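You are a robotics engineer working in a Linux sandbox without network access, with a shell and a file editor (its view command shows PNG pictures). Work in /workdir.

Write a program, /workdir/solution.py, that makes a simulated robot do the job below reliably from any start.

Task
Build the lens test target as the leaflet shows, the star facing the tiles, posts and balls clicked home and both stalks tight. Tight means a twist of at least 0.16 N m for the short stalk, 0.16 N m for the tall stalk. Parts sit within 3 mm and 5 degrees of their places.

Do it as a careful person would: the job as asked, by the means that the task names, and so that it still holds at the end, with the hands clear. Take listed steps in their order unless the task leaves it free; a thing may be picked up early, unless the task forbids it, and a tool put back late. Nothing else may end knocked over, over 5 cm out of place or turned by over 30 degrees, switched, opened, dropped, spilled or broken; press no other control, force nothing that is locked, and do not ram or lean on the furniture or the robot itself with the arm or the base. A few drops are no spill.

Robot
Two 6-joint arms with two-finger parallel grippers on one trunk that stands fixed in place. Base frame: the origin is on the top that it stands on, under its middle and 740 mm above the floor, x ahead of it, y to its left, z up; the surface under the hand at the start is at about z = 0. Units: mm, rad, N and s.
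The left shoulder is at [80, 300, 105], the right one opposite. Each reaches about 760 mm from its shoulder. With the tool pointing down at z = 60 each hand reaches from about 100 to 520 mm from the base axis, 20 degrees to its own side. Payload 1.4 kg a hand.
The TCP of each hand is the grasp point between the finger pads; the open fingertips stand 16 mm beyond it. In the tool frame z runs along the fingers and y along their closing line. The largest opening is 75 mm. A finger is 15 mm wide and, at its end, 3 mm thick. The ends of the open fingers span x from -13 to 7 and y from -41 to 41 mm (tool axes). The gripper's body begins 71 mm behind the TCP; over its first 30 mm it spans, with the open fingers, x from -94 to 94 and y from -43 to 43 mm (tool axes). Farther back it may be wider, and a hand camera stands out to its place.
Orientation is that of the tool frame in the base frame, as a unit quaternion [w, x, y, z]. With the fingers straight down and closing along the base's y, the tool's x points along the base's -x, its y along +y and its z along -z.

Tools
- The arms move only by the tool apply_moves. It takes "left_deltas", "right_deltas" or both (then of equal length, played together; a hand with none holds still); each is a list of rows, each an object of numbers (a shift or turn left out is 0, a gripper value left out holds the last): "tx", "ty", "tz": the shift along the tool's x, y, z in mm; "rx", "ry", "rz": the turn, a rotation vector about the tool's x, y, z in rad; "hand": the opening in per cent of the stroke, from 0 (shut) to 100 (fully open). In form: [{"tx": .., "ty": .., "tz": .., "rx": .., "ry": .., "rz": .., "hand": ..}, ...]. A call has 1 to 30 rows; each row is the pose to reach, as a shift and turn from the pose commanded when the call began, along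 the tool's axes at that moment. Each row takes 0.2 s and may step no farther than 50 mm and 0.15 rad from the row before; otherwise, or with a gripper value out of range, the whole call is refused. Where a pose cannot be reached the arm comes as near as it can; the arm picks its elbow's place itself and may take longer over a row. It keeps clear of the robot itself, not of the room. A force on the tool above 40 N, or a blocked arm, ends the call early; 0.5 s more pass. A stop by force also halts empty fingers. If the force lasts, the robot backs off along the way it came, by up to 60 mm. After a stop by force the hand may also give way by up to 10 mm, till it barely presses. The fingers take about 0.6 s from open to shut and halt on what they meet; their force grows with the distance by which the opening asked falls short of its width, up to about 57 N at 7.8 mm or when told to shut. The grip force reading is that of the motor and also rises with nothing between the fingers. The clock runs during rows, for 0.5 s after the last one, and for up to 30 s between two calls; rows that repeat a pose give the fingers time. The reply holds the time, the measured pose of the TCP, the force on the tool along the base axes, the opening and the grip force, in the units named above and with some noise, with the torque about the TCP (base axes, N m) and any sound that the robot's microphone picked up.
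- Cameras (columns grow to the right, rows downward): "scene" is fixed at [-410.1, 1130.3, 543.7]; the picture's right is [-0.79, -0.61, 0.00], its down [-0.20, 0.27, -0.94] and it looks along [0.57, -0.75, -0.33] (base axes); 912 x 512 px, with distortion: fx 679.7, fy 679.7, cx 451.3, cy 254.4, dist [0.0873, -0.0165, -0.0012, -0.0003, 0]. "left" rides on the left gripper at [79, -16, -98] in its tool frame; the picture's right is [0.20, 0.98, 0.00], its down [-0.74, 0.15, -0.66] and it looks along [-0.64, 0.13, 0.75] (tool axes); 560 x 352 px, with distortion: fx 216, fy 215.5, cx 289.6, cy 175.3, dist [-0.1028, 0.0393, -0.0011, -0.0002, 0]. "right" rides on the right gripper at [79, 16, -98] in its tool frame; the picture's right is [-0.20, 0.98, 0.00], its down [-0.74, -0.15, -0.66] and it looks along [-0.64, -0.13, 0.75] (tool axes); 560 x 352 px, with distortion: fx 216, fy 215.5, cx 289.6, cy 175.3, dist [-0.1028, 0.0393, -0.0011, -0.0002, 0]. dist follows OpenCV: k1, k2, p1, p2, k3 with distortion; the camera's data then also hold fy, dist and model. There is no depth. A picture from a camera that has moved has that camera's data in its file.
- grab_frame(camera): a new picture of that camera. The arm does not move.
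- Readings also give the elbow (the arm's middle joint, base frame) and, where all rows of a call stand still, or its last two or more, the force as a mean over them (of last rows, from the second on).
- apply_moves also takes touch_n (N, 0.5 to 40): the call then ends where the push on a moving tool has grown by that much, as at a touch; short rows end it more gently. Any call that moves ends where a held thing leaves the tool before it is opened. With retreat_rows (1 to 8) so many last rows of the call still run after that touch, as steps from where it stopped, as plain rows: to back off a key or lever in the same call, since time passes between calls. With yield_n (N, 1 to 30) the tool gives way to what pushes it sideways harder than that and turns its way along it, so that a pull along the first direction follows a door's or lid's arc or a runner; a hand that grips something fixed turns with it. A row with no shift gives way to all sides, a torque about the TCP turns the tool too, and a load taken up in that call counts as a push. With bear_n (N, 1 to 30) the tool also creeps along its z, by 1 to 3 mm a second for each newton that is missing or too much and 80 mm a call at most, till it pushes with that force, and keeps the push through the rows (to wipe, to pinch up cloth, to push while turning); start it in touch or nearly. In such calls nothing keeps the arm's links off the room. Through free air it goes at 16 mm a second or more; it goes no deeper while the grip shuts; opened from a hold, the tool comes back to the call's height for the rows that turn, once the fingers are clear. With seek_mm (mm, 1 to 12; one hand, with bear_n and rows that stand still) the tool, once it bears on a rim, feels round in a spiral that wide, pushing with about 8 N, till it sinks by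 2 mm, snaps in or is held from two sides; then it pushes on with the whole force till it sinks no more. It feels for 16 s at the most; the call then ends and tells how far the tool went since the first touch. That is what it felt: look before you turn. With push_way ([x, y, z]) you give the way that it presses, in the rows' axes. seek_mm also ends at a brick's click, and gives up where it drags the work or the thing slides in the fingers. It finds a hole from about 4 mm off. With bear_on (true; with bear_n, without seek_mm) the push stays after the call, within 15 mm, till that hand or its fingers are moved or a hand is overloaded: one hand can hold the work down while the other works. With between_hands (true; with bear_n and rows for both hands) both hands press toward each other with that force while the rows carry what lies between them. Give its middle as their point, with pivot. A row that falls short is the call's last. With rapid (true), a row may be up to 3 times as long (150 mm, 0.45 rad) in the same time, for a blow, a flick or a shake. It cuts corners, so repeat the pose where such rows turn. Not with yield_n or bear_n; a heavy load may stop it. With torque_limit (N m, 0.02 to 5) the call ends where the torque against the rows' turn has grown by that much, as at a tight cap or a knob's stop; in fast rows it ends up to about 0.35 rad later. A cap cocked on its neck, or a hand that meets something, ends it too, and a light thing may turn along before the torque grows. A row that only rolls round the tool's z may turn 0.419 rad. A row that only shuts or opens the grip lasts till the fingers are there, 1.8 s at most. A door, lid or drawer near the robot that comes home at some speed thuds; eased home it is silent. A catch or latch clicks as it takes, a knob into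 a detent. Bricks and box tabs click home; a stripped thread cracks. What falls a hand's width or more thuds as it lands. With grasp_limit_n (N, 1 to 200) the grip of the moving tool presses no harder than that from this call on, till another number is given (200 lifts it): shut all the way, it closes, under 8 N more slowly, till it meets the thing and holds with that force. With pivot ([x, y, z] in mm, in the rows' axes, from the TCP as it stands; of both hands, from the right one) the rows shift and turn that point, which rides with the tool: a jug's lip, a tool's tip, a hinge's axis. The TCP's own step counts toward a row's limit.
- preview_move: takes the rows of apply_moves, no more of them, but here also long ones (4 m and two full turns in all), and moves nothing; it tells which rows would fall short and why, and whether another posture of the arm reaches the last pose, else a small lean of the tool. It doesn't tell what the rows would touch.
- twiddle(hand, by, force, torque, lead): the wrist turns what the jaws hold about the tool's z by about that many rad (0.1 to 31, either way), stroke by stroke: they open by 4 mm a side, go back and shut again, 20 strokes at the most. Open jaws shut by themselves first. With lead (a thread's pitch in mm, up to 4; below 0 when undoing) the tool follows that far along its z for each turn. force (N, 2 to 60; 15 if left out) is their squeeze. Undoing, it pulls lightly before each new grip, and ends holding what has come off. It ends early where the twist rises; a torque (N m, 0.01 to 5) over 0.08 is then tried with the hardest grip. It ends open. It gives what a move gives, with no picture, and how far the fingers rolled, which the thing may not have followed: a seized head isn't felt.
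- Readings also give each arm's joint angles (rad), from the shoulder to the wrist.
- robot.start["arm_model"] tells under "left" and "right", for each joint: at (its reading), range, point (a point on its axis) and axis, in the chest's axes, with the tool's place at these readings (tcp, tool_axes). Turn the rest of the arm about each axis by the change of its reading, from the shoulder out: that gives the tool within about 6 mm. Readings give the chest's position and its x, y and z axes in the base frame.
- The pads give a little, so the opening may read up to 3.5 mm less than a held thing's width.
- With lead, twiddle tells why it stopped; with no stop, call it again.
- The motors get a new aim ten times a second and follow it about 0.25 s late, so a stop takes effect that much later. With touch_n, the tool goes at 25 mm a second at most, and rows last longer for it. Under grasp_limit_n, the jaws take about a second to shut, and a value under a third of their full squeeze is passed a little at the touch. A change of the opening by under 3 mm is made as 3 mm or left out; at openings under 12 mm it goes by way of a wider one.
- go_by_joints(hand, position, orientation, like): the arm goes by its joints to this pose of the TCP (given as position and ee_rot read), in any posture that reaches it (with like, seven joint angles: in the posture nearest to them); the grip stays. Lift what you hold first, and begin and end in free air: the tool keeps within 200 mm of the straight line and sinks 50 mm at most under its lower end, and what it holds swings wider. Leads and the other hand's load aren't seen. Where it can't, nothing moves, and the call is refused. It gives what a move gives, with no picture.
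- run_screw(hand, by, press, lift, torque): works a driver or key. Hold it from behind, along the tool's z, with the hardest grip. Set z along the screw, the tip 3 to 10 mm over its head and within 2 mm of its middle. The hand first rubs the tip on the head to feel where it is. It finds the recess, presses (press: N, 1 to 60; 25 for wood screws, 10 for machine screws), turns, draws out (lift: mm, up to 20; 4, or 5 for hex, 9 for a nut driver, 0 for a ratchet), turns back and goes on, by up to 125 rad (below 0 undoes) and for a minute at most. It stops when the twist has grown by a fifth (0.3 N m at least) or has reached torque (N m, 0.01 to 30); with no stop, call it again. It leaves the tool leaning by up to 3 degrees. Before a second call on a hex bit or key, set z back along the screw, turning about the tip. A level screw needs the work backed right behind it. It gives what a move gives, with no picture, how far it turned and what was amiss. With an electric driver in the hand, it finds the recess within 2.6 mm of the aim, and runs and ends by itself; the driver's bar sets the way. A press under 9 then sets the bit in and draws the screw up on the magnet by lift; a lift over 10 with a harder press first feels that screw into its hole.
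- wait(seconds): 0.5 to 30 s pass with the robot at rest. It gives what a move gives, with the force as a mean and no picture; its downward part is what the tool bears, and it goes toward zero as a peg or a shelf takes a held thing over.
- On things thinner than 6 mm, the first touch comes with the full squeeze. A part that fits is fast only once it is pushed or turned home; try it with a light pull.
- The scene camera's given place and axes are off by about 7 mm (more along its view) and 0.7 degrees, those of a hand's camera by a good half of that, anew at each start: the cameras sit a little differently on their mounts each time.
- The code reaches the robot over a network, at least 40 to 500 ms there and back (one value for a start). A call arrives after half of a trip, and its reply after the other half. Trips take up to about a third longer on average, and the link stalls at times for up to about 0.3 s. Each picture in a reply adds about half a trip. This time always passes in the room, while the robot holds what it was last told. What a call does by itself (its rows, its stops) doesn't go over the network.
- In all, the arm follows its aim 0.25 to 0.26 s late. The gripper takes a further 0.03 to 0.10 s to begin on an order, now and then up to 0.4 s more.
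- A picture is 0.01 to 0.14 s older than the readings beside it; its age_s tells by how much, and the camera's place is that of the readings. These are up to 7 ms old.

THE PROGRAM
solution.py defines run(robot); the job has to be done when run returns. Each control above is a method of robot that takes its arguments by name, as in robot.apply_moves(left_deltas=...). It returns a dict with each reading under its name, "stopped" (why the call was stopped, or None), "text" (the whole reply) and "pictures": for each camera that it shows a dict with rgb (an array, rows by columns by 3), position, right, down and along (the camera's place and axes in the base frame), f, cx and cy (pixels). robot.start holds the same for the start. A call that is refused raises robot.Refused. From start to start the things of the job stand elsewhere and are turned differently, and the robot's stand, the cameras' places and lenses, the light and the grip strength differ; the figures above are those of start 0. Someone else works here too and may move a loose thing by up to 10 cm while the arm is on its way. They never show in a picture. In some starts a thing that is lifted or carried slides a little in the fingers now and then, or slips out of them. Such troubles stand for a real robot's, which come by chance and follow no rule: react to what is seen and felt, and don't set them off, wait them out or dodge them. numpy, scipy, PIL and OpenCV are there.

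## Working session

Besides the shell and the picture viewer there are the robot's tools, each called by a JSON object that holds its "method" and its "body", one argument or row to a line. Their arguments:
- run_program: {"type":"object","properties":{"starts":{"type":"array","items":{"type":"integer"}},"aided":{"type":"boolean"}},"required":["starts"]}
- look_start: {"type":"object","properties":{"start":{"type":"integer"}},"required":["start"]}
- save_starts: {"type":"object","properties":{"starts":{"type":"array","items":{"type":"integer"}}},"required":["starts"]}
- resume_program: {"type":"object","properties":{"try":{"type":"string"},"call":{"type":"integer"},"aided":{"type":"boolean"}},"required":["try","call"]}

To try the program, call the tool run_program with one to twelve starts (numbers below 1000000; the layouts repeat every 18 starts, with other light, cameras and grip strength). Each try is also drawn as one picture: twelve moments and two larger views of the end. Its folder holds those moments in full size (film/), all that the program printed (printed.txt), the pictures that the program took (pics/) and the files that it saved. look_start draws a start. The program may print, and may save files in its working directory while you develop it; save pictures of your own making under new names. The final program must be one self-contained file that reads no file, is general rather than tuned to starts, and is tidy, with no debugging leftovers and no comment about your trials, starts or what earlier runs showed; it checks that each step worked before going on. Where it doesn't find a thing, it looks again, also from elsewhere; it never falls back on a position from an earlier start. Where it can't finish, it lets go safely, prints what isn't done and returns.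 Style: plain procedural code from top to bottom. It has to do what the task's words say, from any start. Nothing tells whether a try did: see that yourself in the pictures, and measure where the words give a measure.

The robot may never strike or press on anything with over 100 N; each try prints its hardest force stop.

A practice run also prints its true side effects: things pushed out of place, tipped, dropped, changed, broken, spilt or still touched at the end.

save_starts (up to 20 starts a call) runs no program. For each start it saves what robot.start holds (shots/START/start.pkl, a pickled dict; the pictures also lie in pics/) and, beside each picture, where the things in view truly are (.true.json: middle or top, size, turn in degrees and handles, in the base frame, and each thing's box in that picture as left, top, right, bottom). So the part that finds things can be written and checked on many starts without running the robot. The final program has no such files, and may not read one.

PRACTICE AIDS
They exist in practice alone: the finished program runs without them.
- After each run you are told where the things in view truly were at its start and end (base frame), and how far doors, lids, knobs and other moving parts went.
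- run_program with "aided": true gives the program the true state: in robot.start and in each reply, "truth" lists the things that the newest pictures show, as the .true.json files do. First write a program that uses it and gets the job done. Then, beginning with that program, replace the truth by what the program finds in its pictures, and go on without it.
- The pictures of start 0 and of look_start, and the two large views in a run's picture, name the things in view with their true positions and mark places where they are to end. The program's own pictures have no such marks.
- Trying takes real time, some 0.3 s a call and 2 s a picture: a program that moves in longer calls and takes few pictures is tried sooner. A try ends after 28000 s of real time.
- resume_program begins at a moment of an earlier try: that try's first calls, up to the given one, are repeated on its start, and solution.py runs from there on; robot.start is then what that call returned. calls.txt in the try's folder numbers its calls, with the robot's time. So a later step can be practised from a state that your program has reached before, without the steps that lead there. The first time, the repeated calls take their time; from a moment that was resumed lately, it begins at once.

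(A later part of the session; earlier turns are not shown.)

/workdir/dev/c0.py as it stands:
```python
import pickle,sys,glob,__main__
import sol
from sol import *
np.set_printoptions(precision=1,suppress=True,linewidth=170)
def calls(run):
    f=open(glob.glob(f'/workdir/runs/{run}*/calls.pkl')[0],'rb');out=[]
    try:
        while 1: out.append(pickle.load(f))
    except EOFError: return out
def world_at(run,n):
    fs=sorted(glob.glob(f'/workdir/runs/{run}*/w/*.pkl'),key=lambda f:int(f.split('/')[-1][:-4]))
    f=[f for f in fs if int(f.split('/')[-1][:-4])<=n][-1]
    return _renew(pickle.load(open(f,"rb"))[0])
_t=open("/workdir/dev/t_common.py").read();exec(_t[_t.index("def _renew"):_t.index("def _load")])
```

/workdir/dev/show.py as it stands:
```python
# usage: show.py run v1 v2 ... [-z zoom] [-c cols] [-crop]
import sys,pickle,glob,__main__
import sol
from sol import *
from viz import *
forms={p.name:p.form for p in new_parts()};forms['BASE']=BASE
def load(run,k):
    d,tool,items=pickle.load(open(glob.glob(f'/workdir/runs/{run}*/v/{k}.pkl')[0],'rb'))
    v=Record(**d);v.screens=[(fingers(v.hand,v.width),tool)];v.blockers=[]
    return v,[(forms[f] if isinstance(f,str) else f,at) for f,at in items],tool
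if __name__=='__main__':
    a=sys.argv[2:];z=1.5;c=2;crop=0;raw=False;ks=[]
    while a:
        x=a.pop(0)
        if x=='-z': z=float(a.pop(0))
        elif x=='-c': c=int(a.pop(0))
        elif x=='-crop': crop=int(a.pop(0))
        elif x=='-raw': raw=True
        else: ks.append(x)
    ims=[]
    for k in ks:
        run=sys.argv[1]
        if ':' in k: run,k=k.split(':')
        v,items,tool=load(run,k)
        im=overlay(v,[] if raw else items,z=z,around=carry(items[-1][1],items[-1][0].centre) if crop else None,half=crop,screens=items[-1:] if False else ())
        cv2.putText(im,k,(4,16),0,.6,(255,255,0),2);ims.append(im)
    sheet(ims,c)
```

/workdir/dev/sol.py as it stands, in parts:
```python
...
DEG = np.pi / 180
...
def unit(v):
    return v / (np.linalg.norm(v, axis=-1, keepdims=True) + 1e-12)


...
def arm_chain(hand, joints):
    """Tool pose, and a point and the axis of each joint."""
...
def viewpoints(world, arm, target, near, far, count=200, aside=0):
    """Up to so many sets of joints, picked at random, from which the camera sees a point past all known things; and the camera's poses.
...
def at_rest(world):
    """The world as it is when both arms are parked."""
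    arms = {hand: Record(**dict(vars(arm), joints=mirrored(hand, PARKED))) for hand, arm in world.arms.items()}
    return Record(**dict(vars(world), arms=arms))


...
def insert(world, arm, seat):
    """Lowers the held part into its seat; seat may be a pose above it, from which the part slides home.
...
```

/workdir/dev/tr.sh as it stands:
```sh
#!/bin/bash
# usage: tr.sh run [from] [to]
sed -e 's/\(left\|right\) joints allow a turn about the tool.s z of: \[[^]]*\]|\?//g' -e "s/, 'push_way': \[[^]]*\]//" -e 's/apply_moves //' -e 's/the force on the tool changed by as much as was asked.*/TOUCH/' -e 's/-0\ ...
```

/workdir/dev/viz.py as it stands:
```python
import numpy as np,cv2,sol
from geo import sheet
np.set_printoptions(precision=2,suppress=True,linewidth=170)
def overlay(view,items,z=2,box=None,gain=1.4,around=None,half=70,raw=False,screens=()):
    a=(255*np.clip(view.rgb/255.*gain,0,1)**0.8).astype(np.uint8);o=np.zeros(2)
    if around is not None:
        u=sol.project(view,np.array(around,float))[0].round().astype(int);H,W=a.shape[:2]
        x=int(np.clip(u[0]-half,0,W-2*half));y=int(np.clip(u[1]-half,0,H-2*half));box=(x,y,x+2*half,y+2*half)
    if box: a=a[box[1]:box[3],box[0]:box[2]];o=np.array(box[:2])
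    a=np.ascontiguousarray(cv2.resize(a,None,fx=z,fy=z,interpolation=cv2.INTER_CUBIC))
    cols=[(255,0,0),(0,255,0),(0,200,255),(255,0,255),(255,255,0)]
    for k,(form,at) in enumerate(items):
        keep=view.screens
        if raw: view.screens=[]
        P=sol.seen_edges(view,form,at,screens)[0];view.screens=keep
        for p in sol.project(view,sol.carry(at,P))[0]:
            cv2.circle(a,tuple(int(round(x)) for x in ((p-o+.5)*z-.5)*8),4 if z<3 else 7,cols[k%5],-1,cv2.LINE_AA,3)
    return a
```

View /tmp/a.png

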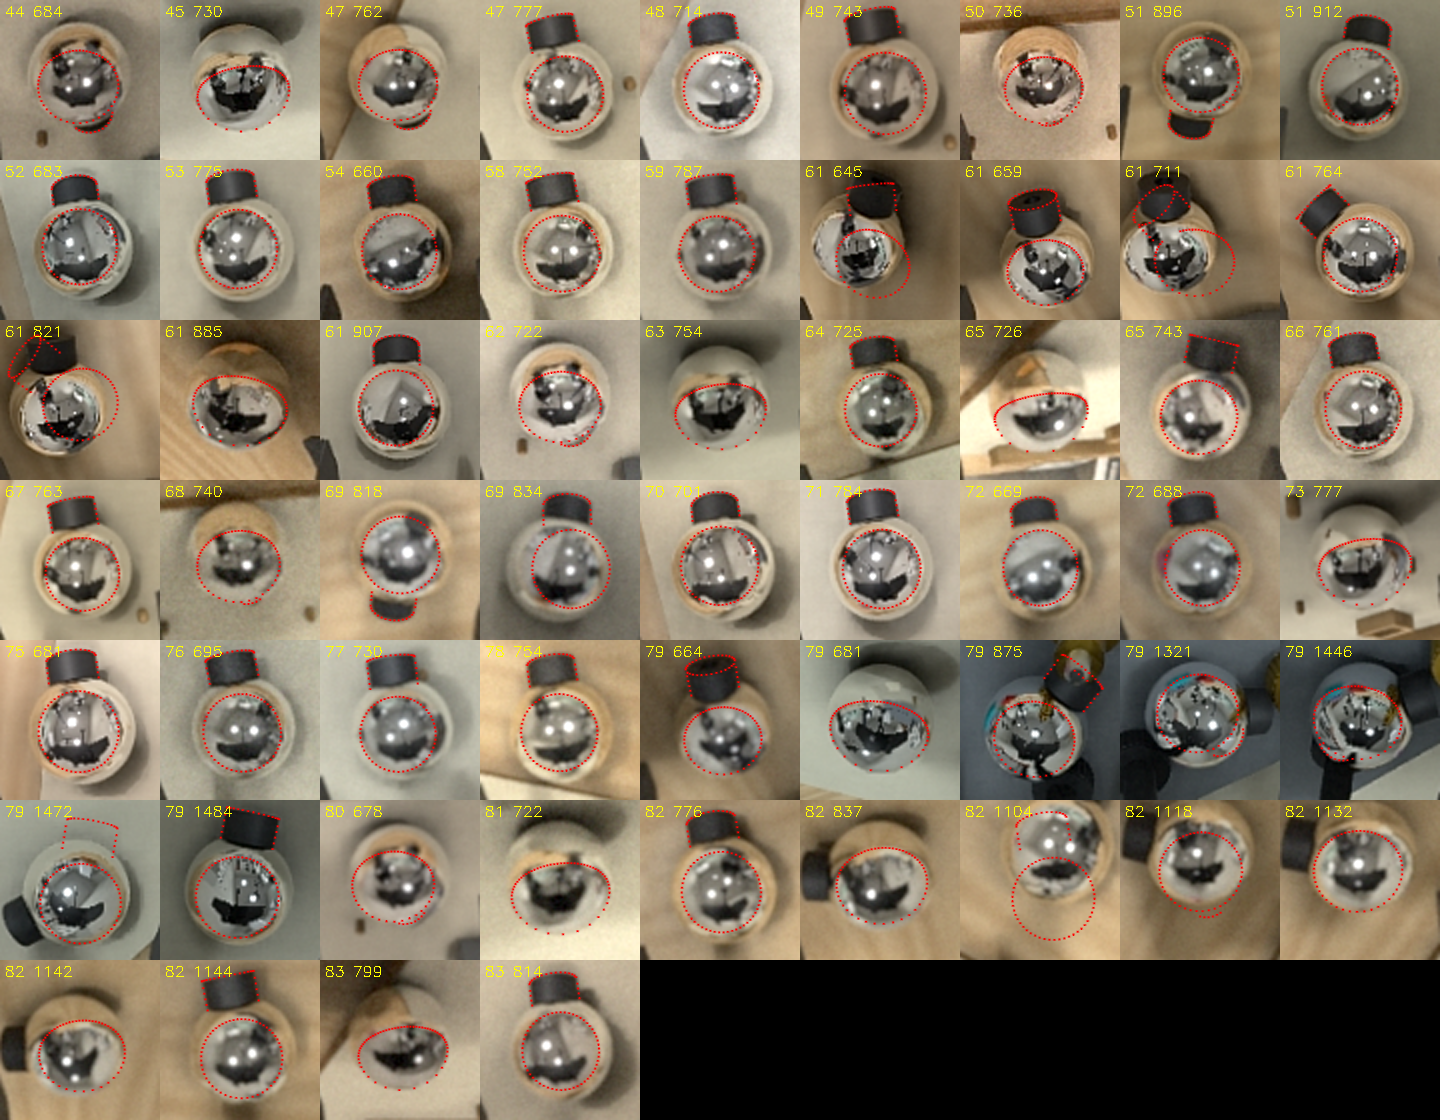

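```bash
cd /workdir/dev; W=190 ./tr.sh 040_start82 765 850 | grep -v "^[0-9]* \(base\|far\)"; echo ------; W=190 ./tr.sh 040_start79 655 730 | grep -v creep
```

```text
772 twists 07 [27.3 21.3 22.3 10.3 6.3 17.3 22.3]
773 == saved mirror ball
773 PLAN mirror ball right 2.93 direct [-7.5 0.3 31.4] [0.8 0 -0.6]
776 spot mirror ball 0.36 0.64 [-1.1 -1.0 -0.6 -0.3 -0.2 1.1] <v151>
777   settle [0.2 -1.2 -1.0] [-0.2 -0.5 -0.1]
778    > {'touch_n': 12} F [-2.3 0.1 0.4] w 53.60 stopped in row 5 (right hand): TOUCH
779    > {'touch_n': 12} F [-3.1 0.1 1.4] w 53.60 stopped in row 3 (right hand): TOUCH
780    > {'touch_n': 12} F [-2.8 1.0 1.5] w 53.60 stopped in row 3 (right hand): TOUCH
781 TROUBLE mirror ball the fingers did not get the mirror ball
781 == saved mirror ball
785 FIND mirror ball 0 1 [146.3 -381.1 12.5]
823 FIND mirror ball 1 17 False
833 FIND mirror ball 2 3 [169.3 -414.5 11.1]
833 PLAN mirror ball right 1.09 direct [-2.4 0 29.7] [0.8 0 -0.6]
837 spot mirror ball 0.21 0.56 [1.1 4.1 -0.8 -0.2 0 0] <v152>
838   settle [1.8 -2.0 -1.0] [0 -0.1 0.4]
839   settle [0.6 0.4 0.3] [-0.1 -0.3 0.6]
840    > {'touch_n': 12} F [0.4 0.1 1.0] w 53.60 
840   settle [-1.6 1.0 -0.1] [0.4 0.2 -0.3]
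841   settle [-0.8 0.6 0.4] [0.4 0.2 -0.4]
844 TROUBLE mirror ball the fingers did not get the mirror ball
844 == saved mirror ball
844 get clear 2
849 FIND mirror ball 0 1 [170.5 -410.5 10.3]
------
660 twists 03 [24.7 26.7 28.7 29.7 56.7]
661 == saved mirror ball
661 PLAN mirror ball right 6.11 spot [-4.0 0.1 25.4] [1.0 0 0]
664 spot mirror ball 0.30 0.54 [2.0 1.5 -0.2 0.1 0.2 -1.2] <v137>
665   settle [-0.7 -0.1 0.1] [-0.2 0.1 0.4]
666    > {'touch_n': 12} F [-2.1 -0.2 2.2] w 54.00 
666   settle [-0.8 -0.1 -1.5] [-0.2 0.2 0.4]
669 far 0.60 [0.4 0 -0.8 -1.9 0.6 0.1]
669 in hand 0.57 73 [0.3 -0.3 -0.8 -0.3 0 0.3] free 0.60 [0.4 -0.1 -0.7 -2.0 0.6 0] <v138>
671 far 0.62 [0.1 0 0 0.7 0.1 0.2]
671 in hand 0.61 73 [0.0 0 0.1 0 0 0] free 0.62 [0.1 0 0.1 0.6 0.2 0.3] <v139>
673 over [0.7 0.1 -1.2 0.1 0 0] F [-0.2 0.9 0.5] -> -1.22
676 == saved mirror ball
676 PLAN mirror ball left 0.43 direct [-1.8 0 30.1] [0.6 0 -0.8]
681 spot mirror ball 0.24 0.81 [1.8 0.6 -0.8 0.1 -0.5 2.2] <v140>
682   settle [-1.1 -1.9 1.4] [-0.4 0 0.6]
683   settle [-0.7 0.7 -0.6] [-0.1 0 0]
684    > {'touch_n': 12} F [-2.0 4.7 0.1] w 53.70 
684   settle [0.6 -0.7 0.5] [-0.4 -0.1 0]
687 far 0.69 [-0.1 -2.0 14.9 -31.4 -13.5 -2.3]
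687 in hand 0.51 41 [-0.1 -0.9 0.1 0 0 0] free 0.69 [0.2 -3.0 0.8 -3.0 -0.3 -2.2] <v141>
687 SLID
691 base 0.72 377 [0.4 -0.4 0.8 -0.2 0 -0.1] <v142>
691 base 0.59 692 [-0.2 -0.5 0.7 -0.1 -0.2 -0.2] <v143>
691 far 0.75 [4.1 5.0 1.2 11.2 -9.3 2.1]
691 in hand 0.69 63 [0.9 0.4 1.4 0.7 -2.1 0] free 0.75 [4.0 4.8 1.2 10.7 -8.9 0.8] <v144>
691 SLID
691 witness <v145>
696 over [7.7 0.7 7.9 0 -2.4 0.9] F [-2.1 -0.7 8.0] -> 10.47
696 over [7.7 0.7 7.9 0 -2.4 0.9] F [-2.1 -0.7 8.0] -> 10.47
699 base 0.72 375 [0.4 -1.0 0.7 -0.2 -0.1 -0.1] <v146>
699 base 0.58 628 [-0.4 -0.3 0.1 -0.2 -0.1 -0.2] <v147>
699 far 0.79 [-7.4 -5.5 2.0 -12.5 15.6 -1.8]
699 in hand 0.67 74 [-2.4 0.3 1.5 -0.5 4.7 -0.1] free 0.72 [-0.5 5.3 1.4 11.7 0.9 -1.8] <v148>
699 SLID
699 witness <v149>
704 over [0.6 -1.1 1.7 -0.2 -0.3 -0.4] F [-2.1 -2.2 4.1] -> 2.70
705 over [2.1 -3.4 0.1 -0.6 -0.8 -0.3] F [-0.1 -0.2 3.0] -> 0.56
706   press 5 [3.9 -0.6 4.5] joints off [-14.2 1.1 4.2 -22.4 5.0 0] trim [22.4 -5.0 0] lead 17.79
707   press 10 [0.9 -4.3 9.0] joints off [-5.4 1.5 -0.3 -13.6 -5.5 -8.4] trim [36.0 0.5 8.4] lead 40.50
710 base 0.74 423 [1.0 0.7 -0.1 0 0.1 0.2] <v150>
710 base 0.61 592 [-0.4 -0.3 0.3 -0.2 0.1 -0.2] <v151>
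710 far 0.70 [0.8 2.4 -0.1 5.0 -2.1 8.8]
710 in hand 0.75 79 [-0.4 0.3 0 0.1 0.8 0] free 0.73 [1.0 2.7 0 6.2 -2.2 -2.9] <v152>
710 witness <v153>
710 foot [1.5 1.1 1.3 1.6] [1.3 4.8]
710 over [1.5 -3.6 1.2 -0.4 0.3 -0.6] F [-0.7 0.3 -1.5] -> 1.23
713 base 0.75 451 [1.2 0.6 0.4 0 -0.1 0.1] <v154>
713 base 0.63 643 [-0.2 -0.3 0.2 -0.1 -0.1 -0.1] <v155>
713 far 0.70 [-0.4 0.2 0 0.7 0.3 -8.9]
713 in hand 0.74 79 [0 0.7 0.3 0.2 0.1 0] free 0.69 [0.4 1.7 0.4 3.2 -0.8 0.2] <v156>
713 witness <v157>
718 over [1.1 -2.3 2.1 -0.6 -0.4 0.1] F [-0.6 -1.9 2.4] -> 2.30
719 over [2.4 -3.5 1.0 -0.9 -0.7 0.1] F [-0.7 -0.3 4.2] -> 2.02
720   press 5 [3.2 -1.0 1.9] joints off [-13.3 0.8 6.1 -29.3 3.2 10.9] trim [29.3 -3.2 -10.9] lead 18.06
721   press 10 [4.8 -4.4 9.2] joints off [-11.1 -5.4 4.0 -17.4 -8.5 -0.8] trim [46.8 5.2 -10.0] lead 42.00
724 base 0.69 359 [0.1 -0.1 0 0.1 0.1 0] <v158>
724 base 0.61 548 [-0.2 -0.3 0.2 -0.2 0.1 -0.2] <v159>
724 far 0.74 [0.4 1.9 0 4.5 -0.8 -12.7]
724 in hand 0.73 79 [-0.3 0.3 0.1 0.1 0.7 0] free 0.74 [1.0 2.5 0 5.4 -2.2 3.9] <v160>
724 witness <v161>
724 foot [1.6 1.0 1.1 1.8] [1.6 4.7]
724 over [1.0 -5.3 1.4 -0.9 0.2 -0.2] F [-0.7 2.5 -2.2] -> 1.42
727 base 0.73 451 [0.8 0.5 0.6 -0.1 -0.1 0.1] <v162>
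727 base 0.62 614 [-0.1 -0.3 0.3 -0.2 -0.2 -0.2] <v163>
727 far 0.74 [-3.4 -5.5 1.5 -14.0 6.1 -10.8]
727 in hand 0.72 79 [0.1 0.7 0.6 0.2 -0.2 0] free 0.74 [1.4 3.0 0.5 6.1 -2.9 -3.1] <v164>
727 witness <v165>
```

```bash
cd /workdir/src; cat 80_plan.py
```

```text
# ---------------------------------------------------------------- choosing grips

# For each kind of part: how far above its seat it first meets the base or what stands on it.
ENTRY = {"tile": POCKET, "post": SOCKET_HEIGHT, "chart": POST_HEIGHT - GROOVE_FOOT, "rail": 13, "ramp": POCKET,
         "stalk": STUD_HEIGHT, "ball": 9}
HOVER, LIFT, STANDOFF = 12.0, 25.0, 40.0
LOOSE_GAP, WIDE_GAP, NARROW_GAP, RELEASE_GAP = 22.0, 16.0, 8.0, 7.0
CHART_DROPS = (0, 15, 30, 45)
# The cost of putting a part down just anywhere, to plan afresh from there.
DETOUR = 25.0


def pinches(azimuths, width, points, pitches, cost=0.0):
    """Grips that close across z on each point (x, y, z, how far along the fingers it lies, cost).
    At azimuth 0 they close along y; the fingers are pitched from straight down by each angle."""
    grips = []
    for azimuth, point, pitch, flip in itertools.product(azimuths, points, pitches, (0, np.pi)):
        rot = turn(azimuth * DEG * EZ) @ turn(pitch * DEG * EY) @ DOWN @ turn(flip * EZ)
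        grips.append((pose(point[:3], rot) @ pose([1, 0, -point[3]]), width, cost + point[4] + (pitch / 70) ** 2))
    return grips


def grip_list(part):
    steep = range(-90, 91, 15)
    if part.kind == "tile":
        return pinches((0, 90), 27.9, [(0, 0, 14.5, 11, 0), (0, 0, 12.5, 11, 0.3), (0, 0, 16, 10.5, 0.3)], range(-40, 41, 10))
    if part.kind == "post":
        points = [(0, 0, z, 3, cost) for z, cost in ((108, 0.3), (90, 0), (70, 0), (50, 0))]
        return pinches((0,), 19.8, points, steep, 0.2) + pinches((90,), 16, points, steep)
    if part.kind == "chart":
        points = [(0, y, z, 5, (y / 70) ** 2 + (90 - z) / 80) for y in range(-66, 67, 22) for z in (90, 70, 50, 25)]
        return pinches((90,), 4, points, range(-110, 111, 10))
    if part.kind == "rail":
        points = [(0, y, z, 11, (y / 50) ** 2 + (z - 7) / 4) for y in range(-66, 67, 22) for z in (7, 9.5)]
        return pinches((90,), 20, points, range(-70, 71, 10))
    if part.kind == "ramp":
        return pinches((0,), 35.8, [(10, 0, 28, 5, 0), (25, 0, 38, 5, 0.2), (-5, 0, 22, 7, 0.3)], range(-75, 76, 15))
    if part.kind == "stalk":
        top, across = part.form.high[2] - 9, [side * angle for side in (1, -1) for angle in range(30, 141, 10)]
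        return (pinches((0, 90), 12.9, [(0, 0, z, 5, abs(top - 13 - z) / 30) for z in np.arange(top - 13, 31, -15)], (0,))
                + pinches((0,), 12.9, [(0, 0, z, along, (along - 8) / 8) for z in (29, top - 9) for along in (8, 11.5)], across)
                + pinches((0,), FOOT_WIDTH, [(0, 0, 7, 7, 0)], across))
    return pinches((0,), 37.9, [(0, 0, BALL_MIDDLE, 4, 0), (0, 0, BALL_MIDDLE, 9, 0.3)], range(-90, 91, 10))


def grips_of(part):
    """The part's grips as arrays: tool pose in the part's frame, width and cost."""
    if not hasattr(part, "grips"):
        at, width, cost = (np.array(column) for column in zip(*grip_list(part)))
        keep = room(carry(at, BODY_SPHERES[:, :3]), BODY_SPHERES[:, 3], [(part.form, np.eye(4))]) > 8
        part.grips = Record(at=at[keep], width=width[keep], cost=cost[keep], ease=0.0)
    return part.grips


def backed(tool, distance):
    return tool @ pose(-distance * EZ)


def turned_alike(part, at):
    """The poses in which the part fills the same place."""
    return at @ spin(EZ, np.arange(part.turns) * 2 * np.pi / part.turns)


def strain(world, arm, part, stations, openings, ease=0.0):
    """The cost of visiting each row of tool poses at its opening; inf where that is impossible.
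    With ease, so many mm less room are asked for."""
    joints, margin = joints_for(arm, stations)
    margin = margin.min(1)
    cost = np.where(margin > 0.04 - 0.015 * ease, 3 * np.clip(1 - margin / 0.25, 0, 1) ** 2, np.inf)
    others = obstacles_for(world, arm, part)[len(world.floors):]
    berth, wide = arm_shapes(world.arms[OTHER[arm.name]], BERTH), hand_spheres(arm.name, STROKE)
    zones = [(KEEP_OFF, pose(arm_foot(hand))) for hand in SIDE]

    def batches():
        for opening in np.unique(openings):
            rows = np.flatnonzero(np.isfinite(cost) & (openings == opening))
            for first in range(0, len(rows), 100):
                yield rows[first:first + 100], hand_spheres(arm.name, opening)

    for rows, spheres in batches():
        low = room(carry(stations[rows, 0], spheres[:, :3]), spheres[:, 3] + 7 * (spheres[:, 3] > 10), world.floors, 4)
        cost[rows] += np.where(low > 0.3 - ease, 0.8 * (1 - low / 4) ** 2, np.inf)
    for rows, spheres in batches():
        side = arm_room(arm, joints[rows], spheres, others, 12).min(1)
        cost[rows] += np.where(side > 1 - ease / 2, 4 * (1 - side / 12) ** 3, np.inf)
        cost[rows] -= room(carry(stations[rows], spheres[:, :3]), spheres[:, 3], berth, 0).min(1).clip(-12) / 2
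        cost[rows] += (12 - room(carry(stations[rows], wide[:, :3]), wide[:, 3], zones, 12).min(1)) ** 2 / 24
    return cost


def cheapest(costs, poses):
    """For each grip, the least of its costs over several poses, and that pose."""
    best = costs.argmin(0)
    return costs[best, np.arange(costs.shape[1])], poses[best]


def pick_poses(world, part, at, loosely):
    """The poses that grips may assume for a part that lies so, and their costs. Closing fingers true up a slight twist."""
    if part.form.round_z and tilt(at) < 0.3:
        return turned_alike(part, at)[::2], 0
    if part.form.round_z:
        at = at @ spin(EZ, np.arctan2(-at[2, 1], -at[2, 0]))
    if part.kind == "chart":
        return at @ spin(EY, np.array([0, -2, -4]) * DEG), np.array([0, 0.5, 1.5])
    if not loosely:
        return at[None], 0
    most, middle = (0.9, BALL_MIDDLE * EZ) if part.kind == "ball" else (0.6, part.form.centre)
    shares = np.linspace(0.15, 1, 80)
    return at @ pose(middle, turn(most * shares[:, None] * unit(world.dice.normal(size=(80, 3))))) @ pose(-middle), 7 * shares ** 2


def pick_costs(world, arm, part, at, spare, loosely=False):
    """For each grip: the cost of taking the part with the fingers so much wider than it, and the pose that this assumes."""
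    grips, (poses, extra) = grips_of(part), pick_poses(world, part, at, loosely)
    tools = (poses[:, None] @ grips.at).reshape(-1, 4, 4)
    stations = np.stack([tools, backed(tools, 15), backed(tools, STANDOFF), shifted(tools, LIFT * EZ)], 1)
    costs = strain(world, arm, part, stations, np.tile(grips.width + spare, len(poses)))
    costs += 6 * tools[:, 2, 1] ** 2 + 0.5 * (1 + tools[:, 2, 2]) + (spare < WIDE_GAP)
    for hand, tool in part.shunned:
        costs += 4 * (hand == arm.name) * np.exp(-((gap(tools, tool) / [40, 40, 40, 0.4, 0.4, 0.4]) ** 2).sum(1))
    return cheapest(costs.reshape(len(poses), -1) + np.reshape(extra, (-1, 1)), poses)


def put_costs(world, arm, part, grips, poses, hover):
    """For each of the poses and each grip: the cost of lowering the part there from so high, and leaving it."""
    tools = (poses[:, None] @ grips.at).reshape(-1, 4, 4)
    hover = np.repeat(hover * np.ones(len(poses)), len(grips.at))[:, None] * EZ
    stations = np.stack([tools, shifted(tools, hover / 2), shifted(tools, hover), backed(tools, 30)], 1)
    return strain(world, arm, part, stations, np.tile(grips.width + RELEASE_GAP, len(poses)), grips.ease).reshape(len(poses), -1)


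def seat_costs(world, arm, part, grips):
    """For each grip: the cost of seating the part, and the pose in which it is let go.
    A stalk also needs room to turn, and a ball's neck should be in the camera's clear sight."""
    seats, drops = turned_alike(part, world.base @ part.seat), np.array(CHART_DROPS if part.kind == "chart" else [0])
    seats = shifted(seats, drops[:, None] * EZ)
    usable = (grips.at[:, 2, 2] < -0.99) | (part.kind != "stalk")
    costs = np.full((len(seats), len(usable)), np.inf)
    if usable.any():
        chosen = Record(at=grips.at[usable], width=grips.width[usable], ease=grips.ease)
        costs[:, usable] = put_costs(world, arm, part, chosen, seats, ENTRY[part.kind] + HOVER - drops)
    if part.kind == "stalk":
        costs = costs + sum(np.roll(costs, turns, 0).clip(0, 2) for turns in (1, 2, 3))
    if part.kind == "ball":
        cameras = carry(seats[:, None] @ grips.at, arm.mount[:3, 3])[..., None, :]
        sights = cameras + np.linspace(0, 0.7, 6)[:, None] * (seats[0, :3, 3] + HOVER * EZ - cameras)
        costs = costs + 3 - room(sights, np.linspace(35, 8, 6), loose_things(world, part), 9).clip(0) / 3
    return cheapest(costs + drops[:, None] / 12 + grips.cost, seats)


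def free_spots(world, part, rest):
    """Poses on the open mat or table in which the part could be put down, in random order."""
    others, lying = world.fixtures + known_things(world, part), resting(part.form, rest)
    for _ in range(1500):
        place = np.r_[world.dice.uniform((150, -450), (480, 450)), 0]
        at = pose(place + floor_at(world, place) * EZ, turn(world.dice.uniform(0, 2 * np.pi) * EZ)) @ lying
        spheres = part_spheres(part.form, at)
        round_it = (spheres[:, None, :3] + ring(8, 0, count=4)).reshape(-1, 3)
        if np.ptp(floor_at(world, round_it)) == 0 and room(spheres[None, :, :3], spheres[:, 3], others)[0] > 20:
            yield at


def standoff(part, grip):
    """How far a hand has to draw back from a grip to be clear of the part."""
    backs = np.arange(STANDOFF, 131, 10)
    fingertips = carry(backed(grip, backs[:, None]), FINGER_SPHERES[:, :3])
    return backs[np.argmax(room(fingertips, FINGER_SPHERES[:, 3], [(part.form, np.eye(4))], 12))]


def hands_apart(arms, grips, widths):
    """The gap between two hands at two grips of a part, also while they come and go."""
    hands = [hand_spheres(arm.name, width + WIDE_GAP) for arm, width in zip(arms, widths)]
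    near, far = ([carry(backed(grip, back), hand[:, :3]) for hand, grip in zip(hands, grips)] for back in (0, 25))
    return min((cdist(one, two) - hands[0][:, 3:] - hands[1][:, 3]).min() for one, two in (near, (near[0], far[1]), (far[0], near[1])))


def meeting(world, part, arms, grips):
    """A pose in the air in which one hand can pass the part on to the other, and its cost."""
    places = world.dice.uniform((200, -150, 170), (400, 150, 330), (4000, 3))
    poses = pose(places, Rotation.random(len(places), random_state=world.dice).as_matrix()) @ pose(-part.form.centre)
    solved = [joints_for(arm, np.stack([poses @ grip, backed(poses @ grip, standoff(part, grip))], 1)) for arm, grip in zip(arms, grips)]
    margin = np.min([margins.min(1) for _, margins in solved], 0)
    for index in np.argsort(-margin)[:min(12, (margin > 0.1).sum())]:
        rows = [joints[index] for joints, _ in solved]
        gaps = [arm_room(arm, joints, hand_spheres(arm.name, 40, (part.form, inverse(grip))), obstacles_for(world, arm, part)[:-2])
                for arm, joints, grip in zip(arms, rows, grips)]
        if np.min(gaps) >= 25 and cdist(*[link_centres(arm.name, joints[0]) for arm, joints in zip(arms, rows)]).min() > 150:
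            return 3 * np.clip(1 - margin[index] / 0.25, 0, 1) ** 2, poses[index]
    return np.inf, None


def best_meeting(world, part, giver, firsts, totals, bound):
    """The cheapest hand-over that costs less than a bound, if any. totals: the costs of each first grip with each of the part's."""
    arms, best = (giver, world.arms[OTHER[giver.name]]), Record(cost=bound, at=None)
    tries = 16
    for first, second in zip(*np.unravel_index(np.argsort(totals, None)[:2500], totals.shape)):
        if not totals[first, second] < best.cost or not tries:
            break
        grips = (firsts.at[first], part.grips.at[second])
        clear = hands_apart(arms, grips, (firsts.width[first], part.grips.width[second]))
        if clear > 8:
            cost, at = meeting(world, part, arms, grips)
            cost, tries = cost + totals[first, second] + max(0, 20 - clear) / 6, tries - 1
            if cost < best.cost:
                best = Record(cost=cost, at=at, first=first, second=second)
    return best if best.at is not None else None


def best_way(world, part, loosely):
    """The cheapest way to take a part: straight to its seat, by the other hand, or by a spot on the table.
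    Any part but a ball sits askew in a loose grip, and then goes by the table."""
    arms, grips, spares = list(world.arms.values()), grips_of(part), (LOOSE_GAP,) if loosely else (WIDE_GAP, NARROW_GAP)
    picks = [[pick_costs(world, arm, part, part.at, spare, loosely) for spare in spares] for arm in arms]
    costs = np.array([[cost for cost, _ in row] for row in picks])
    takes, seats = costs.min(1), np.array([seat_costs(world, arm, part, grips)[0] for arm in arms])
    askew = loosely and part.kind != "ball"

    def way(cost, which, grip, spot=None, passing=None):
        spare = costs[which, :, grip].argmin()
        twist = inverse(part.at) @ picks[which][spare][1][grip]
        return Record(cost=cost, arm=arms[which], grip=twist @ grips.at[grip], width=grips.width[grip],
                      opening=grips.width[grip] + spares[spare], standoff=STANDOFF, spot=spot, passing=passing, askew=askew,
                      grasp=inverse(twist @ grips.at[grip] if part.kind == "ball" else grips.at[grip]))

    def lowest(totals):
        return (totals.min(), *np.unravel_index(totals.argmin(), totals.shape))

    best = way(*lowest(takes + (DETOUR if askew else seats.clip(None, DETOUR))))
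    for which in () if loosely or part.kind in ("tile", "ball") else range(2):
        totals = (takes[which] + grips.cost / 2)[:, None] + seats[1 - which] + 3.5
        passing = best_meeting(world, part, arms[which], grips, totals, best.cost)
        best = way(passing.cost, which, passing.first, passing=passing) if passing else best
    for at in itertools.islice(free_spots(world, part, part.rests[0]), 0 if part.kind == "chart" else 30):
        if best.cost < takes.min() + 6:
            break
        rests = np.array([pick_costs(world, arm, part, at, WIDE_GAP)[0] for arm in arms])
        cost, which, grip = lowest(takes + rests + grips.cost + 4 + (rests + seats).min())
        if cost < best.cost:
            best = way(cost, which, grip, spot=at)
    return best


def at_rest(world):
    """The world as it is when both arms are parked."""
    arms = {hand: Record(**dict(vars(arm), joints=mirrored(hand, PARKED))) for hand, arm in world.arms.items()}
    return Record(**dict(vars(world), arms=arms))


def plan_for(world, part):
    plan = best_way(at_rest(world), part, False)
    for enough in () if part.kind in ("chart", "rail") else (14, 18, 22, 26):
        if plan.cost > enough:
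            plan = min(plan, best_way(at_rest(world), part, True), key=lambda way: way.cost)
    if not np.isfinite(plan.cost):
        raise Failed(f"no grip reaches the {part.name}")
    plan.arm = world.arms[plan.arm.name]
    return plan
```

```bash
cd /workdir/dev; cat > /tmp/q.py <<'E'
import sys; sys.path.insert(0,'/workdir/dev')
from c0 import *
cs=calls('040_start82')
for n,k,kw,r in cs[773:782]+cs[836:845]:
    h='right'
    if k!='apply_moves': continue
    print(n,len(kw.get(h+'_deltas',[])),np.array(r[h+'_position']),np.array(r[h+'_force']),r[h+'_width'],np.round(r[h+'_joint angles'],2).tolist(),{a:round(b,1) for a,b in kw.get(h+'_deltas',[{}])[-1].items()},r['stopped'] and r['stopped'][:60])
E
python3 /tmp/q.py; W=150 ./tr.sh 040_start79 727 900 | grep -v "creep\|base\|far \|press" | head -70; python3 show.py 040_start79 141 144 145 148 149 152 153 156 -z 3 -crop 60 -c 4
```

```text
774 0 [ 126.8 -476.   197.8] [ 0.7 -0.4 -0.1] 12.6 [-1.21, -0.61, 0.0, 2.0, 1.2, 1.57, -0.0] {} None
775 13 [ 195.3 -376.2   66. ] [-2.3  1.   0.3] 53.6 [-0.38, 0.22, 0.0, 2.03, 1.39, 1.64, -0.19] {'tx': 125.9, 'ty': 97.1, 'tz': 77.3, 'rx': -0.0, 'ry': 1.0, 'rz': -1.1, 'hand': 71.9} None
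777 2 [ 185.4 -376.7   52.7] [0.6 1.  1.3] 53.6 [-0.39, 0.22, 0.0, 2.1, 1.33, 1.66, -0.21] {'tx': 1.2, 'ty': -3.9, 'tz': 17.0, 'rx': 0.0, 'ry': 0.0, 'rz': -0.0} None
778 5 [ 178.7 -377.6   42.4] [-2.3  0.1  0.4] 53.6 [-0.4, 0.21, 0.0, 2.14, 1.28, 1.66, -0.24] {'tx': -1.7, 'ty': -2.1, 'tz': 24.8, 'rx': 0.0, 'ry': -0.0, 'rz': 0.0} stopped in row 5 (right hand): the force on the tool changed
779 3 [ 178.5 -376.5   42.1] [-3.1  0.1  1.4] 53.6 [-0.4, 0.21, 0.0, 2.15, 1.28, 1.66, -0.24] {'tx': -2.4, 'ty': 0.0, 'tz': 12.7, 'rx': 0.0, 'ry': -0.0, 'rz': 0.0} stopped in row 3 (right hand): the force on the tool changed
780 3 [ 176.3 -376.1   42.4] [-2.8  1.   1.5] 53.6 [-0.4, 0.21, 0.0, 2.15, 1.28, 1.66, -0.24] {'tx': -2.5, 'ty': -1.1, 'tz': 12.2, 'rx': 0.0, 'ry': -0.0, 'rz': 0.0} stopped in row 3 (right hand): the force on the tool changed
781 3 [ 193.4 -379.7   64.3] [-2.3  0.9 -1.6] 53.6 [-0.38, 0.21, 0.0, 2.04, 1.38, 1.66, -0.21] {'tx': -3.2, 'ty': 0.7, 'tz': -28.7, 'rx': 0.0, 'ry': -0.0, 'rz': 0.0} None
782 13 [ 127.6 -474.1  194.9] [ 0.2  0.5 -1.1] 53.6 [-1.18, -0.6, 0.0, 2.0, 1.2, 1.59, 0.01] {'tx': 106.3, 'ty': -102.3, 'tz': -93.6, 'rx': 0.0, 'ry': -0.9, 'rz': 1.1} None
838 2 [ 172.6 -363.7   42. ] [2.  0.3 2.2] 53.6 [-0.36, -0.59, 0.0, 2.55, 1.11, 1.93, 1.3] {'tx': 2.6, 'ty': -0.6, 'tz': 16.9, 'rx': 0.0, 'ry': -0.0, 'rz': 0.0} None
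839 1 [ 173.9 -366.1   40.7] [-0.6  1.8  1.1] 53.6 [-0.38, -0.58, 0.0, 2.55, 1.1, 1.93, 1.29] {'tx': -1.0, 'ty': 1.4, 'tz': 1.0, 'rx': -0.0, 'ry': -0.0, 'rz': -0.0} None
840 5 [ 175.4 -375.9   18.9] [0.4 0.1 1. ] 53.6 [-0.44, -0.56, 0.0, 2.63, 0.95, 1.93, 1.2] {'tx': -0.3, 'ty': 1.6, 'tz': 23.5, 'rx': -0.0, 'ry': -0.0, 'rz': -0.0} None
841 1 [ 174.6 -375.4   18.4] [ 1.9 -0.3  1. ] 53.6 [-0.44, -0.56, 0.0, 2.64, 0.95, 1.93, 1.2] {'tx': 0.5, 'ty': -1.0, 'tz': -0.2, 'rx': 0.0, 'ry': 0.0, 'rz': 0.0} None
842 1 [ 174.5 -375.3   18.5] [-0.5  0.4 -0.2] 45.5 [-0.44, -0.56, 0.0, 2.64, 0.95, 1.92, 1.2] {'tx': 0.0, 'ty': 0.0, 'tz': 0.0, 'rx': 0.0, 'ry': 0.0, 'rz': 0.0, 'hand': 0.0} None
843 1 [ 174.5 -375.4   18.5] [ 0.  -1.   0.1] 53.3 [-0.44, -0.56, 0.0, 2.64, 0.95, 1.92, 1.2] {'tx': 0.0, 'ty': 0.0, 'tz': 0.0, 'rx': 0.0, 'ry': 0.0, 'rz': 0.0, 'hand': 71.5} None
844 3 [ 175.9 -360.2   55.1] [-1.4 -1.8 -2.5] 53.3 [-0.34, -0.59, 0.0, 2.5, 1.17, 1.92, 1.31] {'tx': 1.0, 'ty': -1.6, 'tz': -40.4, 'rx': 0.0, 'ry': 0.0, 'rz': -0.0} None
845 1 [ 175.7 -359.8   75.9] [-2.4 -1.1 -2.3] 53.3 [-0.34, -0.59, 0.0, 2.42, 1.25, 1.92, 1.31] {'tx': -7.0, 'ty': -0.5, 'tz': -18.7, 'rx': -0.0, 'ry': -0.0, 'rz': 0.0} None
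727 in hand 0.72 79 [0.1 0.7 0.6 0.2 -0.2 0] free 0.74 [1.4 3.0 0.5 6.1 -2.9 -3.1] <v164>
727 witness <v165>
732 over [0.5 -2.3 2.6 -0.6 -0.3 -0.2] F [-0.7 -2.4 3.3] -> 3.27
733 over [2.1 -3.7 1.0 -0.9 -0.5 -0.3] F [-1.9 -1.9 3.5] -> 1.71
738 in hand 0.75 79 [-0.4 0.3 0 0.2 0.9 0] free 0.76 [1.0 2.8 -0.1 6.2 -2.1 0.6] <v168>
738 witness <v169>
738 foot [1.9 1.3 1.7 2.4] [2.1 3.8]
742 seated mirror ball 09 122 free 0.21 <v172>
743 get clear 2
753 seated mirror ball 0.19 277 free 0.26 <v177>
766 seated mirror ball 0.15 355 free 0.18 <v183>
766 TROUBLE mirror ball the mirror ball does not sit in its place
766 == saved mirror ball
775 FIND mirror ball 0 4 False
813 FIND mirror ball 1 17 False
823 FIND mirror ball 2 4 False
862 FIND mirror ball 3 17 False
873 plate mirror ball 0.17 0.68 [282.8 193.2 39.7]
873 PLAN mirror ball left 5.62 direct [-9.1 -0.1 26.3] [1.0 0 -0.1]
875 spot mirror ball 0.16 0.64 [0.8 0 -0.5 0.1 0.1 -0.1] <v184>
875 TROUBLE mirror ball the mirror ball is not where it was
875 == saved mirror ball
875 get clear 2
884 FIND mirror ball 0 4 False
```

View /tmp/a.png

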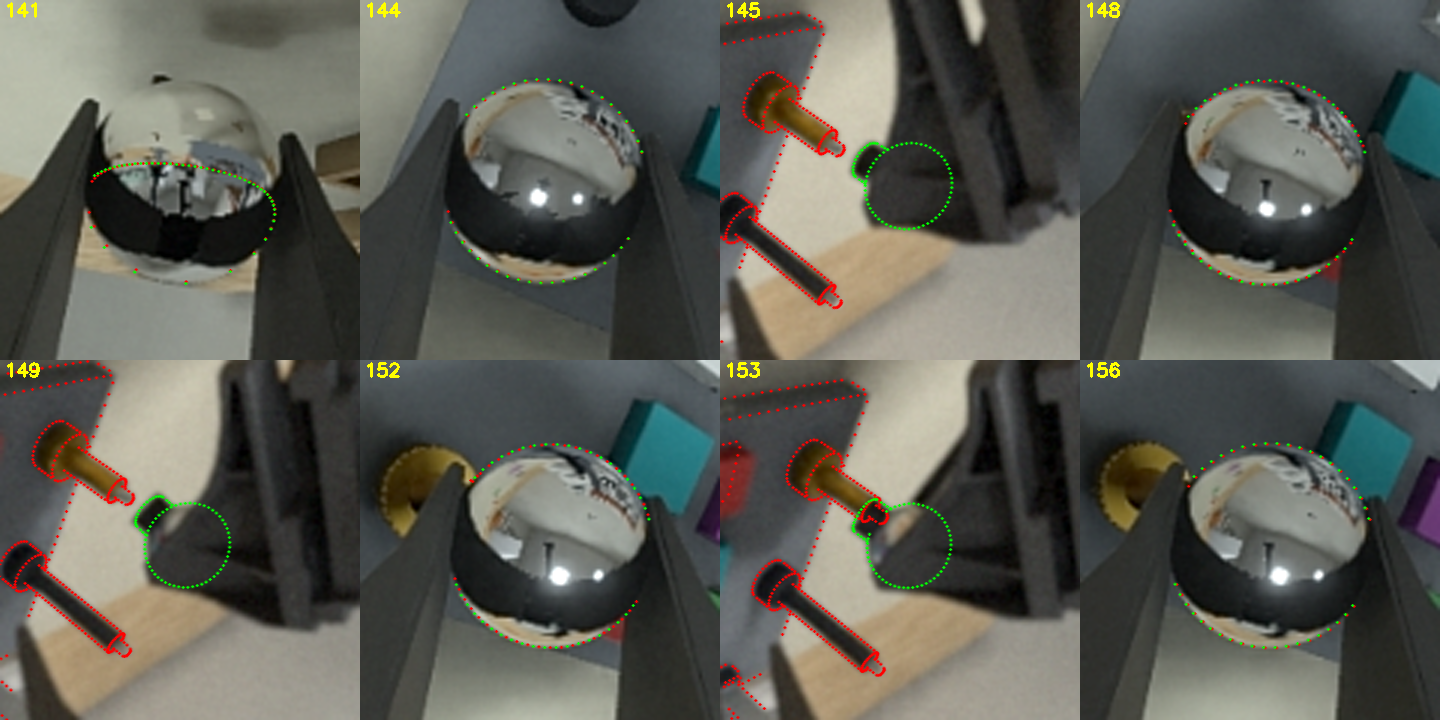

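```bash
cd /workdir/dev; cat p2.py | head -60; cat > /tmp/q.py <<'E'
import sys; sys.path.insert(0,'/workdir/dev')
from vv import *
w=at_rest(world_at('040_start82',781))
for t in ((146,-381,19),(70,-485,19),(70,-131,19),(300,-300,19),(250,0,19),(500,400,19),(100,500,19),(500,-680,19)):
  t=np.array(t,float);s=str(t)
  for arm in w.arms.values():
    j,c=viewpoints(w,arm,t,220,420)
    sights=unit(c[:,:3,3]-t)
    s+=' | %s %d %d %d'%(arm.name,len(j),(sights[:,2]>.55).sum(),((arm_chain(arm.name,j)[0][:,2,3]>130)*(sights[:,2]>.55)).sum() if len(j) else 0)
  print(s)
print(w.base[:3,3])
E
OMP_NUM_THREADS=1 python3 /tmp/q.py; W=150 ./tr.sh 040_start82 781 1150 | grep -v "found\|settle\|>" | head -40
```

```text
# planning only: goes through all parts with a kinematic arm
from p0 import *
import sol
from c0 import _renew
def follow(world,arm,curve,opening=None,pace=0):
    arm.joints=arm.aim=curve[-1]
    if opening: arm.width=opening
sol.follow=follow
def put(arm,tool): arm.joints=arm.aim=joints_for(arm,tool)[0]
for n in map(int,sys.argv[1:]):
    w=prep(n);_renew(w);out=[];t=time.time()
    for a in w.arms.values(): a.width=13;a.load=None
    for p in w.parts:
        if p.at is None: p.at=w.base@p.seat;continue
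        if p.kind=='tile': p.at=w.base@p.seat;continue
        stage='plan'
        try:
            pl=plan_for(w,p)
            if pl.spot is not None: p.at=pl.spot;pl=plan_for(w,p)
            arm=pl.arm;stage='park';park(w,w.arms[OTHER[arm.name]]);stage='go'
            travel(w,arm,joints_for(arm,backed(p.at@pl.grip,pl.standoff))[0],pl.opening)
            put(arm,shifted(p.at@pl.grip,LIFT*EZ));arm.load,arm.grasp,arm.width,p.at=p,pl.grasp,pl.width,None
            if pl.passing:
                stage='meet';carry_to(w,arm,pl.passing.at);tk=w.arms[OTHER[arm.name]];g=p.grips.at[pl.passing.second];wd=p.grips.width[pl.passing.second]
                p.at=pl.passing.at;stage='taker';travel(w,tk,joints_for(tk,backed(p.at@g,standoff(p,g)))[0],wd+WIDE_GAP)
                put(tk,p.at@g);tk.load,tk.grasp,tk.width,p.at=p,inverse(g),wd,None
                put(arm,backed(tool_now(arm),standoff(p,inverse(arm.grasp))));arm.load=None;arm.width+=8
                stage='giver';travel(w,arm,mirrored(arm.name,PARKED));arm=tk
            (c,),(seat,)=seat_costs(at_rest(w),arm,p,holding(arm));s=''
            if p.kind=='stalk':
                turns=roll_range(at_rest(w),arm,seat);seat=seat@spin(EZ,turns[0]);s='r%d'%(np.ptp(turns)/DEG)
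            entry=(w.base@p.seat)[2,3]+ENTRY[p.kind]-seat[2,3]
            stage='carry';carry_to(w,arm,shifted(seat,(entry+HOVER)*EZ));stage='wit'
            W=call_witness(w,arm)
            if W: s+=' w%d'%np.linalg.norm((tool_now(W[0])@W[0].mount)[:3,3]-held_pose(arm)[:3,3])
            else: s+=' NOWIT'
            put(arm,seat@inverse(arm.grasp))
            if W and p.kind=='stalk': stage='witpark';travel(w,W[0],mirrored(W[0].name,PARKED))
            put(arm,backed(tool_now(arm),30));arm.load=None;arm.width+=8;p.at=nearest_alike(p,w.base@p.seat,seat)
            if W and p.kind!='stalk': stage='witpark';travel(w,W[0],mirrored(W[0].name,PARKED))
            out.append(p.name[:2]+p.kind[:1]+':'+arm.name[0].upper()+'>'*bool(pl.passing)+s)
        except Failed as e:
            out.append('%s FAIL %s'%(p.name,stage))
            for a in w.arms.values(): a.load=None;a.joints=mirrored(a.name,PARKED)
        p.at=w.base@p.seat
    print(n,'%ds'%(time.time()-t),w.base[:2,3].round(),', '.join(out),flush=True)
[ 146. -381.   19.] | left 28 3 2 | right 0 0 0
[  70. -485.   19.] | left 1 0 0 | right 5 5 3
[  70. -131.   19.] | left 54 33 24 | right 1 1 1
[ 300. -300.   19.] | left 59 19 16 | right 37 34 13
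[250.   0.  19.] | left 93 73 47 | right 97 84 70
[500. 400.  19.] | left 150 103 63 | right 22 2 2
[100. 500.  19.] | left 12 12 4 | right 5 0 0
[ 500. -680.   19.] | left 0 0 0 | right 0 0 0
[419.95 -24.3   28.  ]
781 TROUBLE mirror ball the fingers did not get the mirror ball
781 == saved mirror ball
785 FIND mirror ball 0 1 [146.3 -381.1 12.5]
823 FIND mirror ball 1 17 False
833 FIND mirror ball 2 3 [169.3 -414.5 11.1]
833 PLAN mirror ball right 1.09 direct [-2.4 0 29.7] [0.8 0 -0.6]
844 TROUBLE mirror ball the fingers did not get the mirror ball
844 == saved mirror ball
844 get clear 2
849 FIND mirror ball 0 1 [170.5 -410.5 10.3]
895 FIND mirror ball 1 20 False
897 FIND mirror ball 2 0 False
938 FIND mirror ball 3 18 False
947 plate mirror ball 09 0.28 [490.3 65.7 40.9]
947 TROUBLE mirror ball the mirror ball is nowhere to be seen
947 == saved mirror ball
948 FIND mirror ball 0 0 False
992 FIND mirror ball 1 19 False
997 FIND mirror ball 2 1 False
1041 FIND mirror ball 3 19 False
1049 plate mirror ball 0.11 0.37 [487.1 64.0 40.0]
1049 TROUBLE mirror ball the mirror ball is nowhere to be seen
1049 == saved mirror ball
1050 FIND mirror ball 0 0 False
1093 FIND mirror ball 1 19 False
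1100 FIND mirror ball 2 2 [174.5 -399.3 9.0]
1100 PLAN mirror ball right 0.56 direct [-3.7 0 28.2] [0.8 0 -0.6]
1104 TROUBLE mirror ball the mirror ball is not where it was
1104 == saved mirror ball
1114 FIND mirror ball 0 4 [190.7 -413.0 7.8]
1114 PLAN mirror ball right 1.27 direct [-2.9 0.6 29.3] [0.8 -0.2 -0.5]
1118 TROUBLE mirror ball the mirror ball is not where it was
1118 == saved mirror ball
1128 FIND mirror ball 0 4 [188.8 -411.4 7.7]
1128 PLAN mirror ball right 4.37 direct [-2.4 0.5 29.7] [0.7 -0.2 -0.6]
1132 TROUBLE mirror ball the mirror ball is not where it was
1132 == saved mirror ball
1138 FIND mirror ball 0 2 [184.1 -400.1 9.8]
1138 PLAN mirror ball right 4.95 direct [-2.4 0.3 29.7] [0.8 -0.1 -0.6]
1142 TROUBLE mirror ball the mirror ball lies a little aside
```

```bash
cd /workdir/dev; cat > /tmp/q.py <<'E'
import sys; sys.path.insert(0,'/workdir/dev')
from vv import *
import time
w=at_rest(world_at('040_start82',781))
for args in ((220,420,600,35*DEG),(220,520,600,40*DEG)):
 t0=time.time()
 for t in ((146,-381,19),(70,-485,19),(70,-131,19),(20,-200,19),(300,-300,19),(250,0,19),(500,400,19),(100,500,19),(500,-680,19)):
  t=np.array(t,float);s=str(t)
  for arm in w.arms.values():
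    j,c=viewpoints(w,arm,t,*args)
    sights=unit(c[:,:3,3]-t);ok=(arm_chain(arm.name,j)[0][:,2,3]>130)*(sights[:,2]>.55) if len(j) else np.zeros(0,bool)
    s+=' | %s %d %d %s'%(arm.name,len(j),ok.sum(),np.sort(np.linalg.norm(c[ok,:3,3]-t,axis=1))[:4].round())
  print(s)
 print(time.time()-t0)
E
OMP_NUM_THREADS=1 python3 /tmp/q.py
```

```text
[ 146. -381.   19.] | left 42 5 [261. 323. 353. 396.] | right 33 15 [227. 231. 238. 241.]
[  70. -485.   19.] | left 7 0 [] | right 74 49 [223. 223. 226. 230.]
[  70. -131.   19.] | left 150 67 [231. 236. 238. 242.] | right 51 29 [222. 233. 233. 237.]
[  20. -200.   19.] | left 96 29 [274. 304. 312. 321.] | right 14 6 [226. 229. 234. 234.]
[ 300. -300.   19.] | left 179 66 [231. 245. 250. 261.] | right 179 117 [223. 224. 227. 228.]
[250.   0.  19.] | left 280 159 [221. 225. 227. 227.] | right 261 171 [222. 223. 224. 225.]
[500. 400.  19.] | left 396 228 [221. 223. 229. 232.] | right 36 11 [284. 297. 324. 354.]
[100. 500.  19.] | left 114 73 [228. 230. 232. 234.] | right 12 0 []
[ 500. -680.   19.] | left 0 0 [] | right 0 0 []
2.352630853652954
[ 146. -381.   19.] | left 105 15 [309. 331. 349. 390.] | right 29 13 [221. 234. 235. 245.]
[  70. -485.   19.] | left 14 1 [492.] | right 65 42 [227. 227. 229. 229.]
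[  70. -131.   19.] | left 141 74 [232. 261. 265. 270.] | right 31 21 [227. 228. 230. 233.]
[  20. -200.   19.] | left 90 23 [284. 303. 333. 335.] | right 11 2 [293. 301.]
[ 300. -300.   19.] | left 184 65 [236. 258. 261. 261.] | right 120 80 [220. 221. 222. 223.]
[250.   0.  19.] | left 206 127 [220. 221. 223. 228.] | right 226 151 [223. 224. 225. 228.]
[500. 400.  19.] | left 324 169 [223. 231. 231. 232.] | right 69 20 [275. 286. 298. 335.]
[100. 500.  19.] | left 103 65 [222. 224. 225. 225.] | right 25 1 [370.]
[ 500. -680.   19.] | left 0 0 [] | right 0 0 []
2.0928051471710205
```

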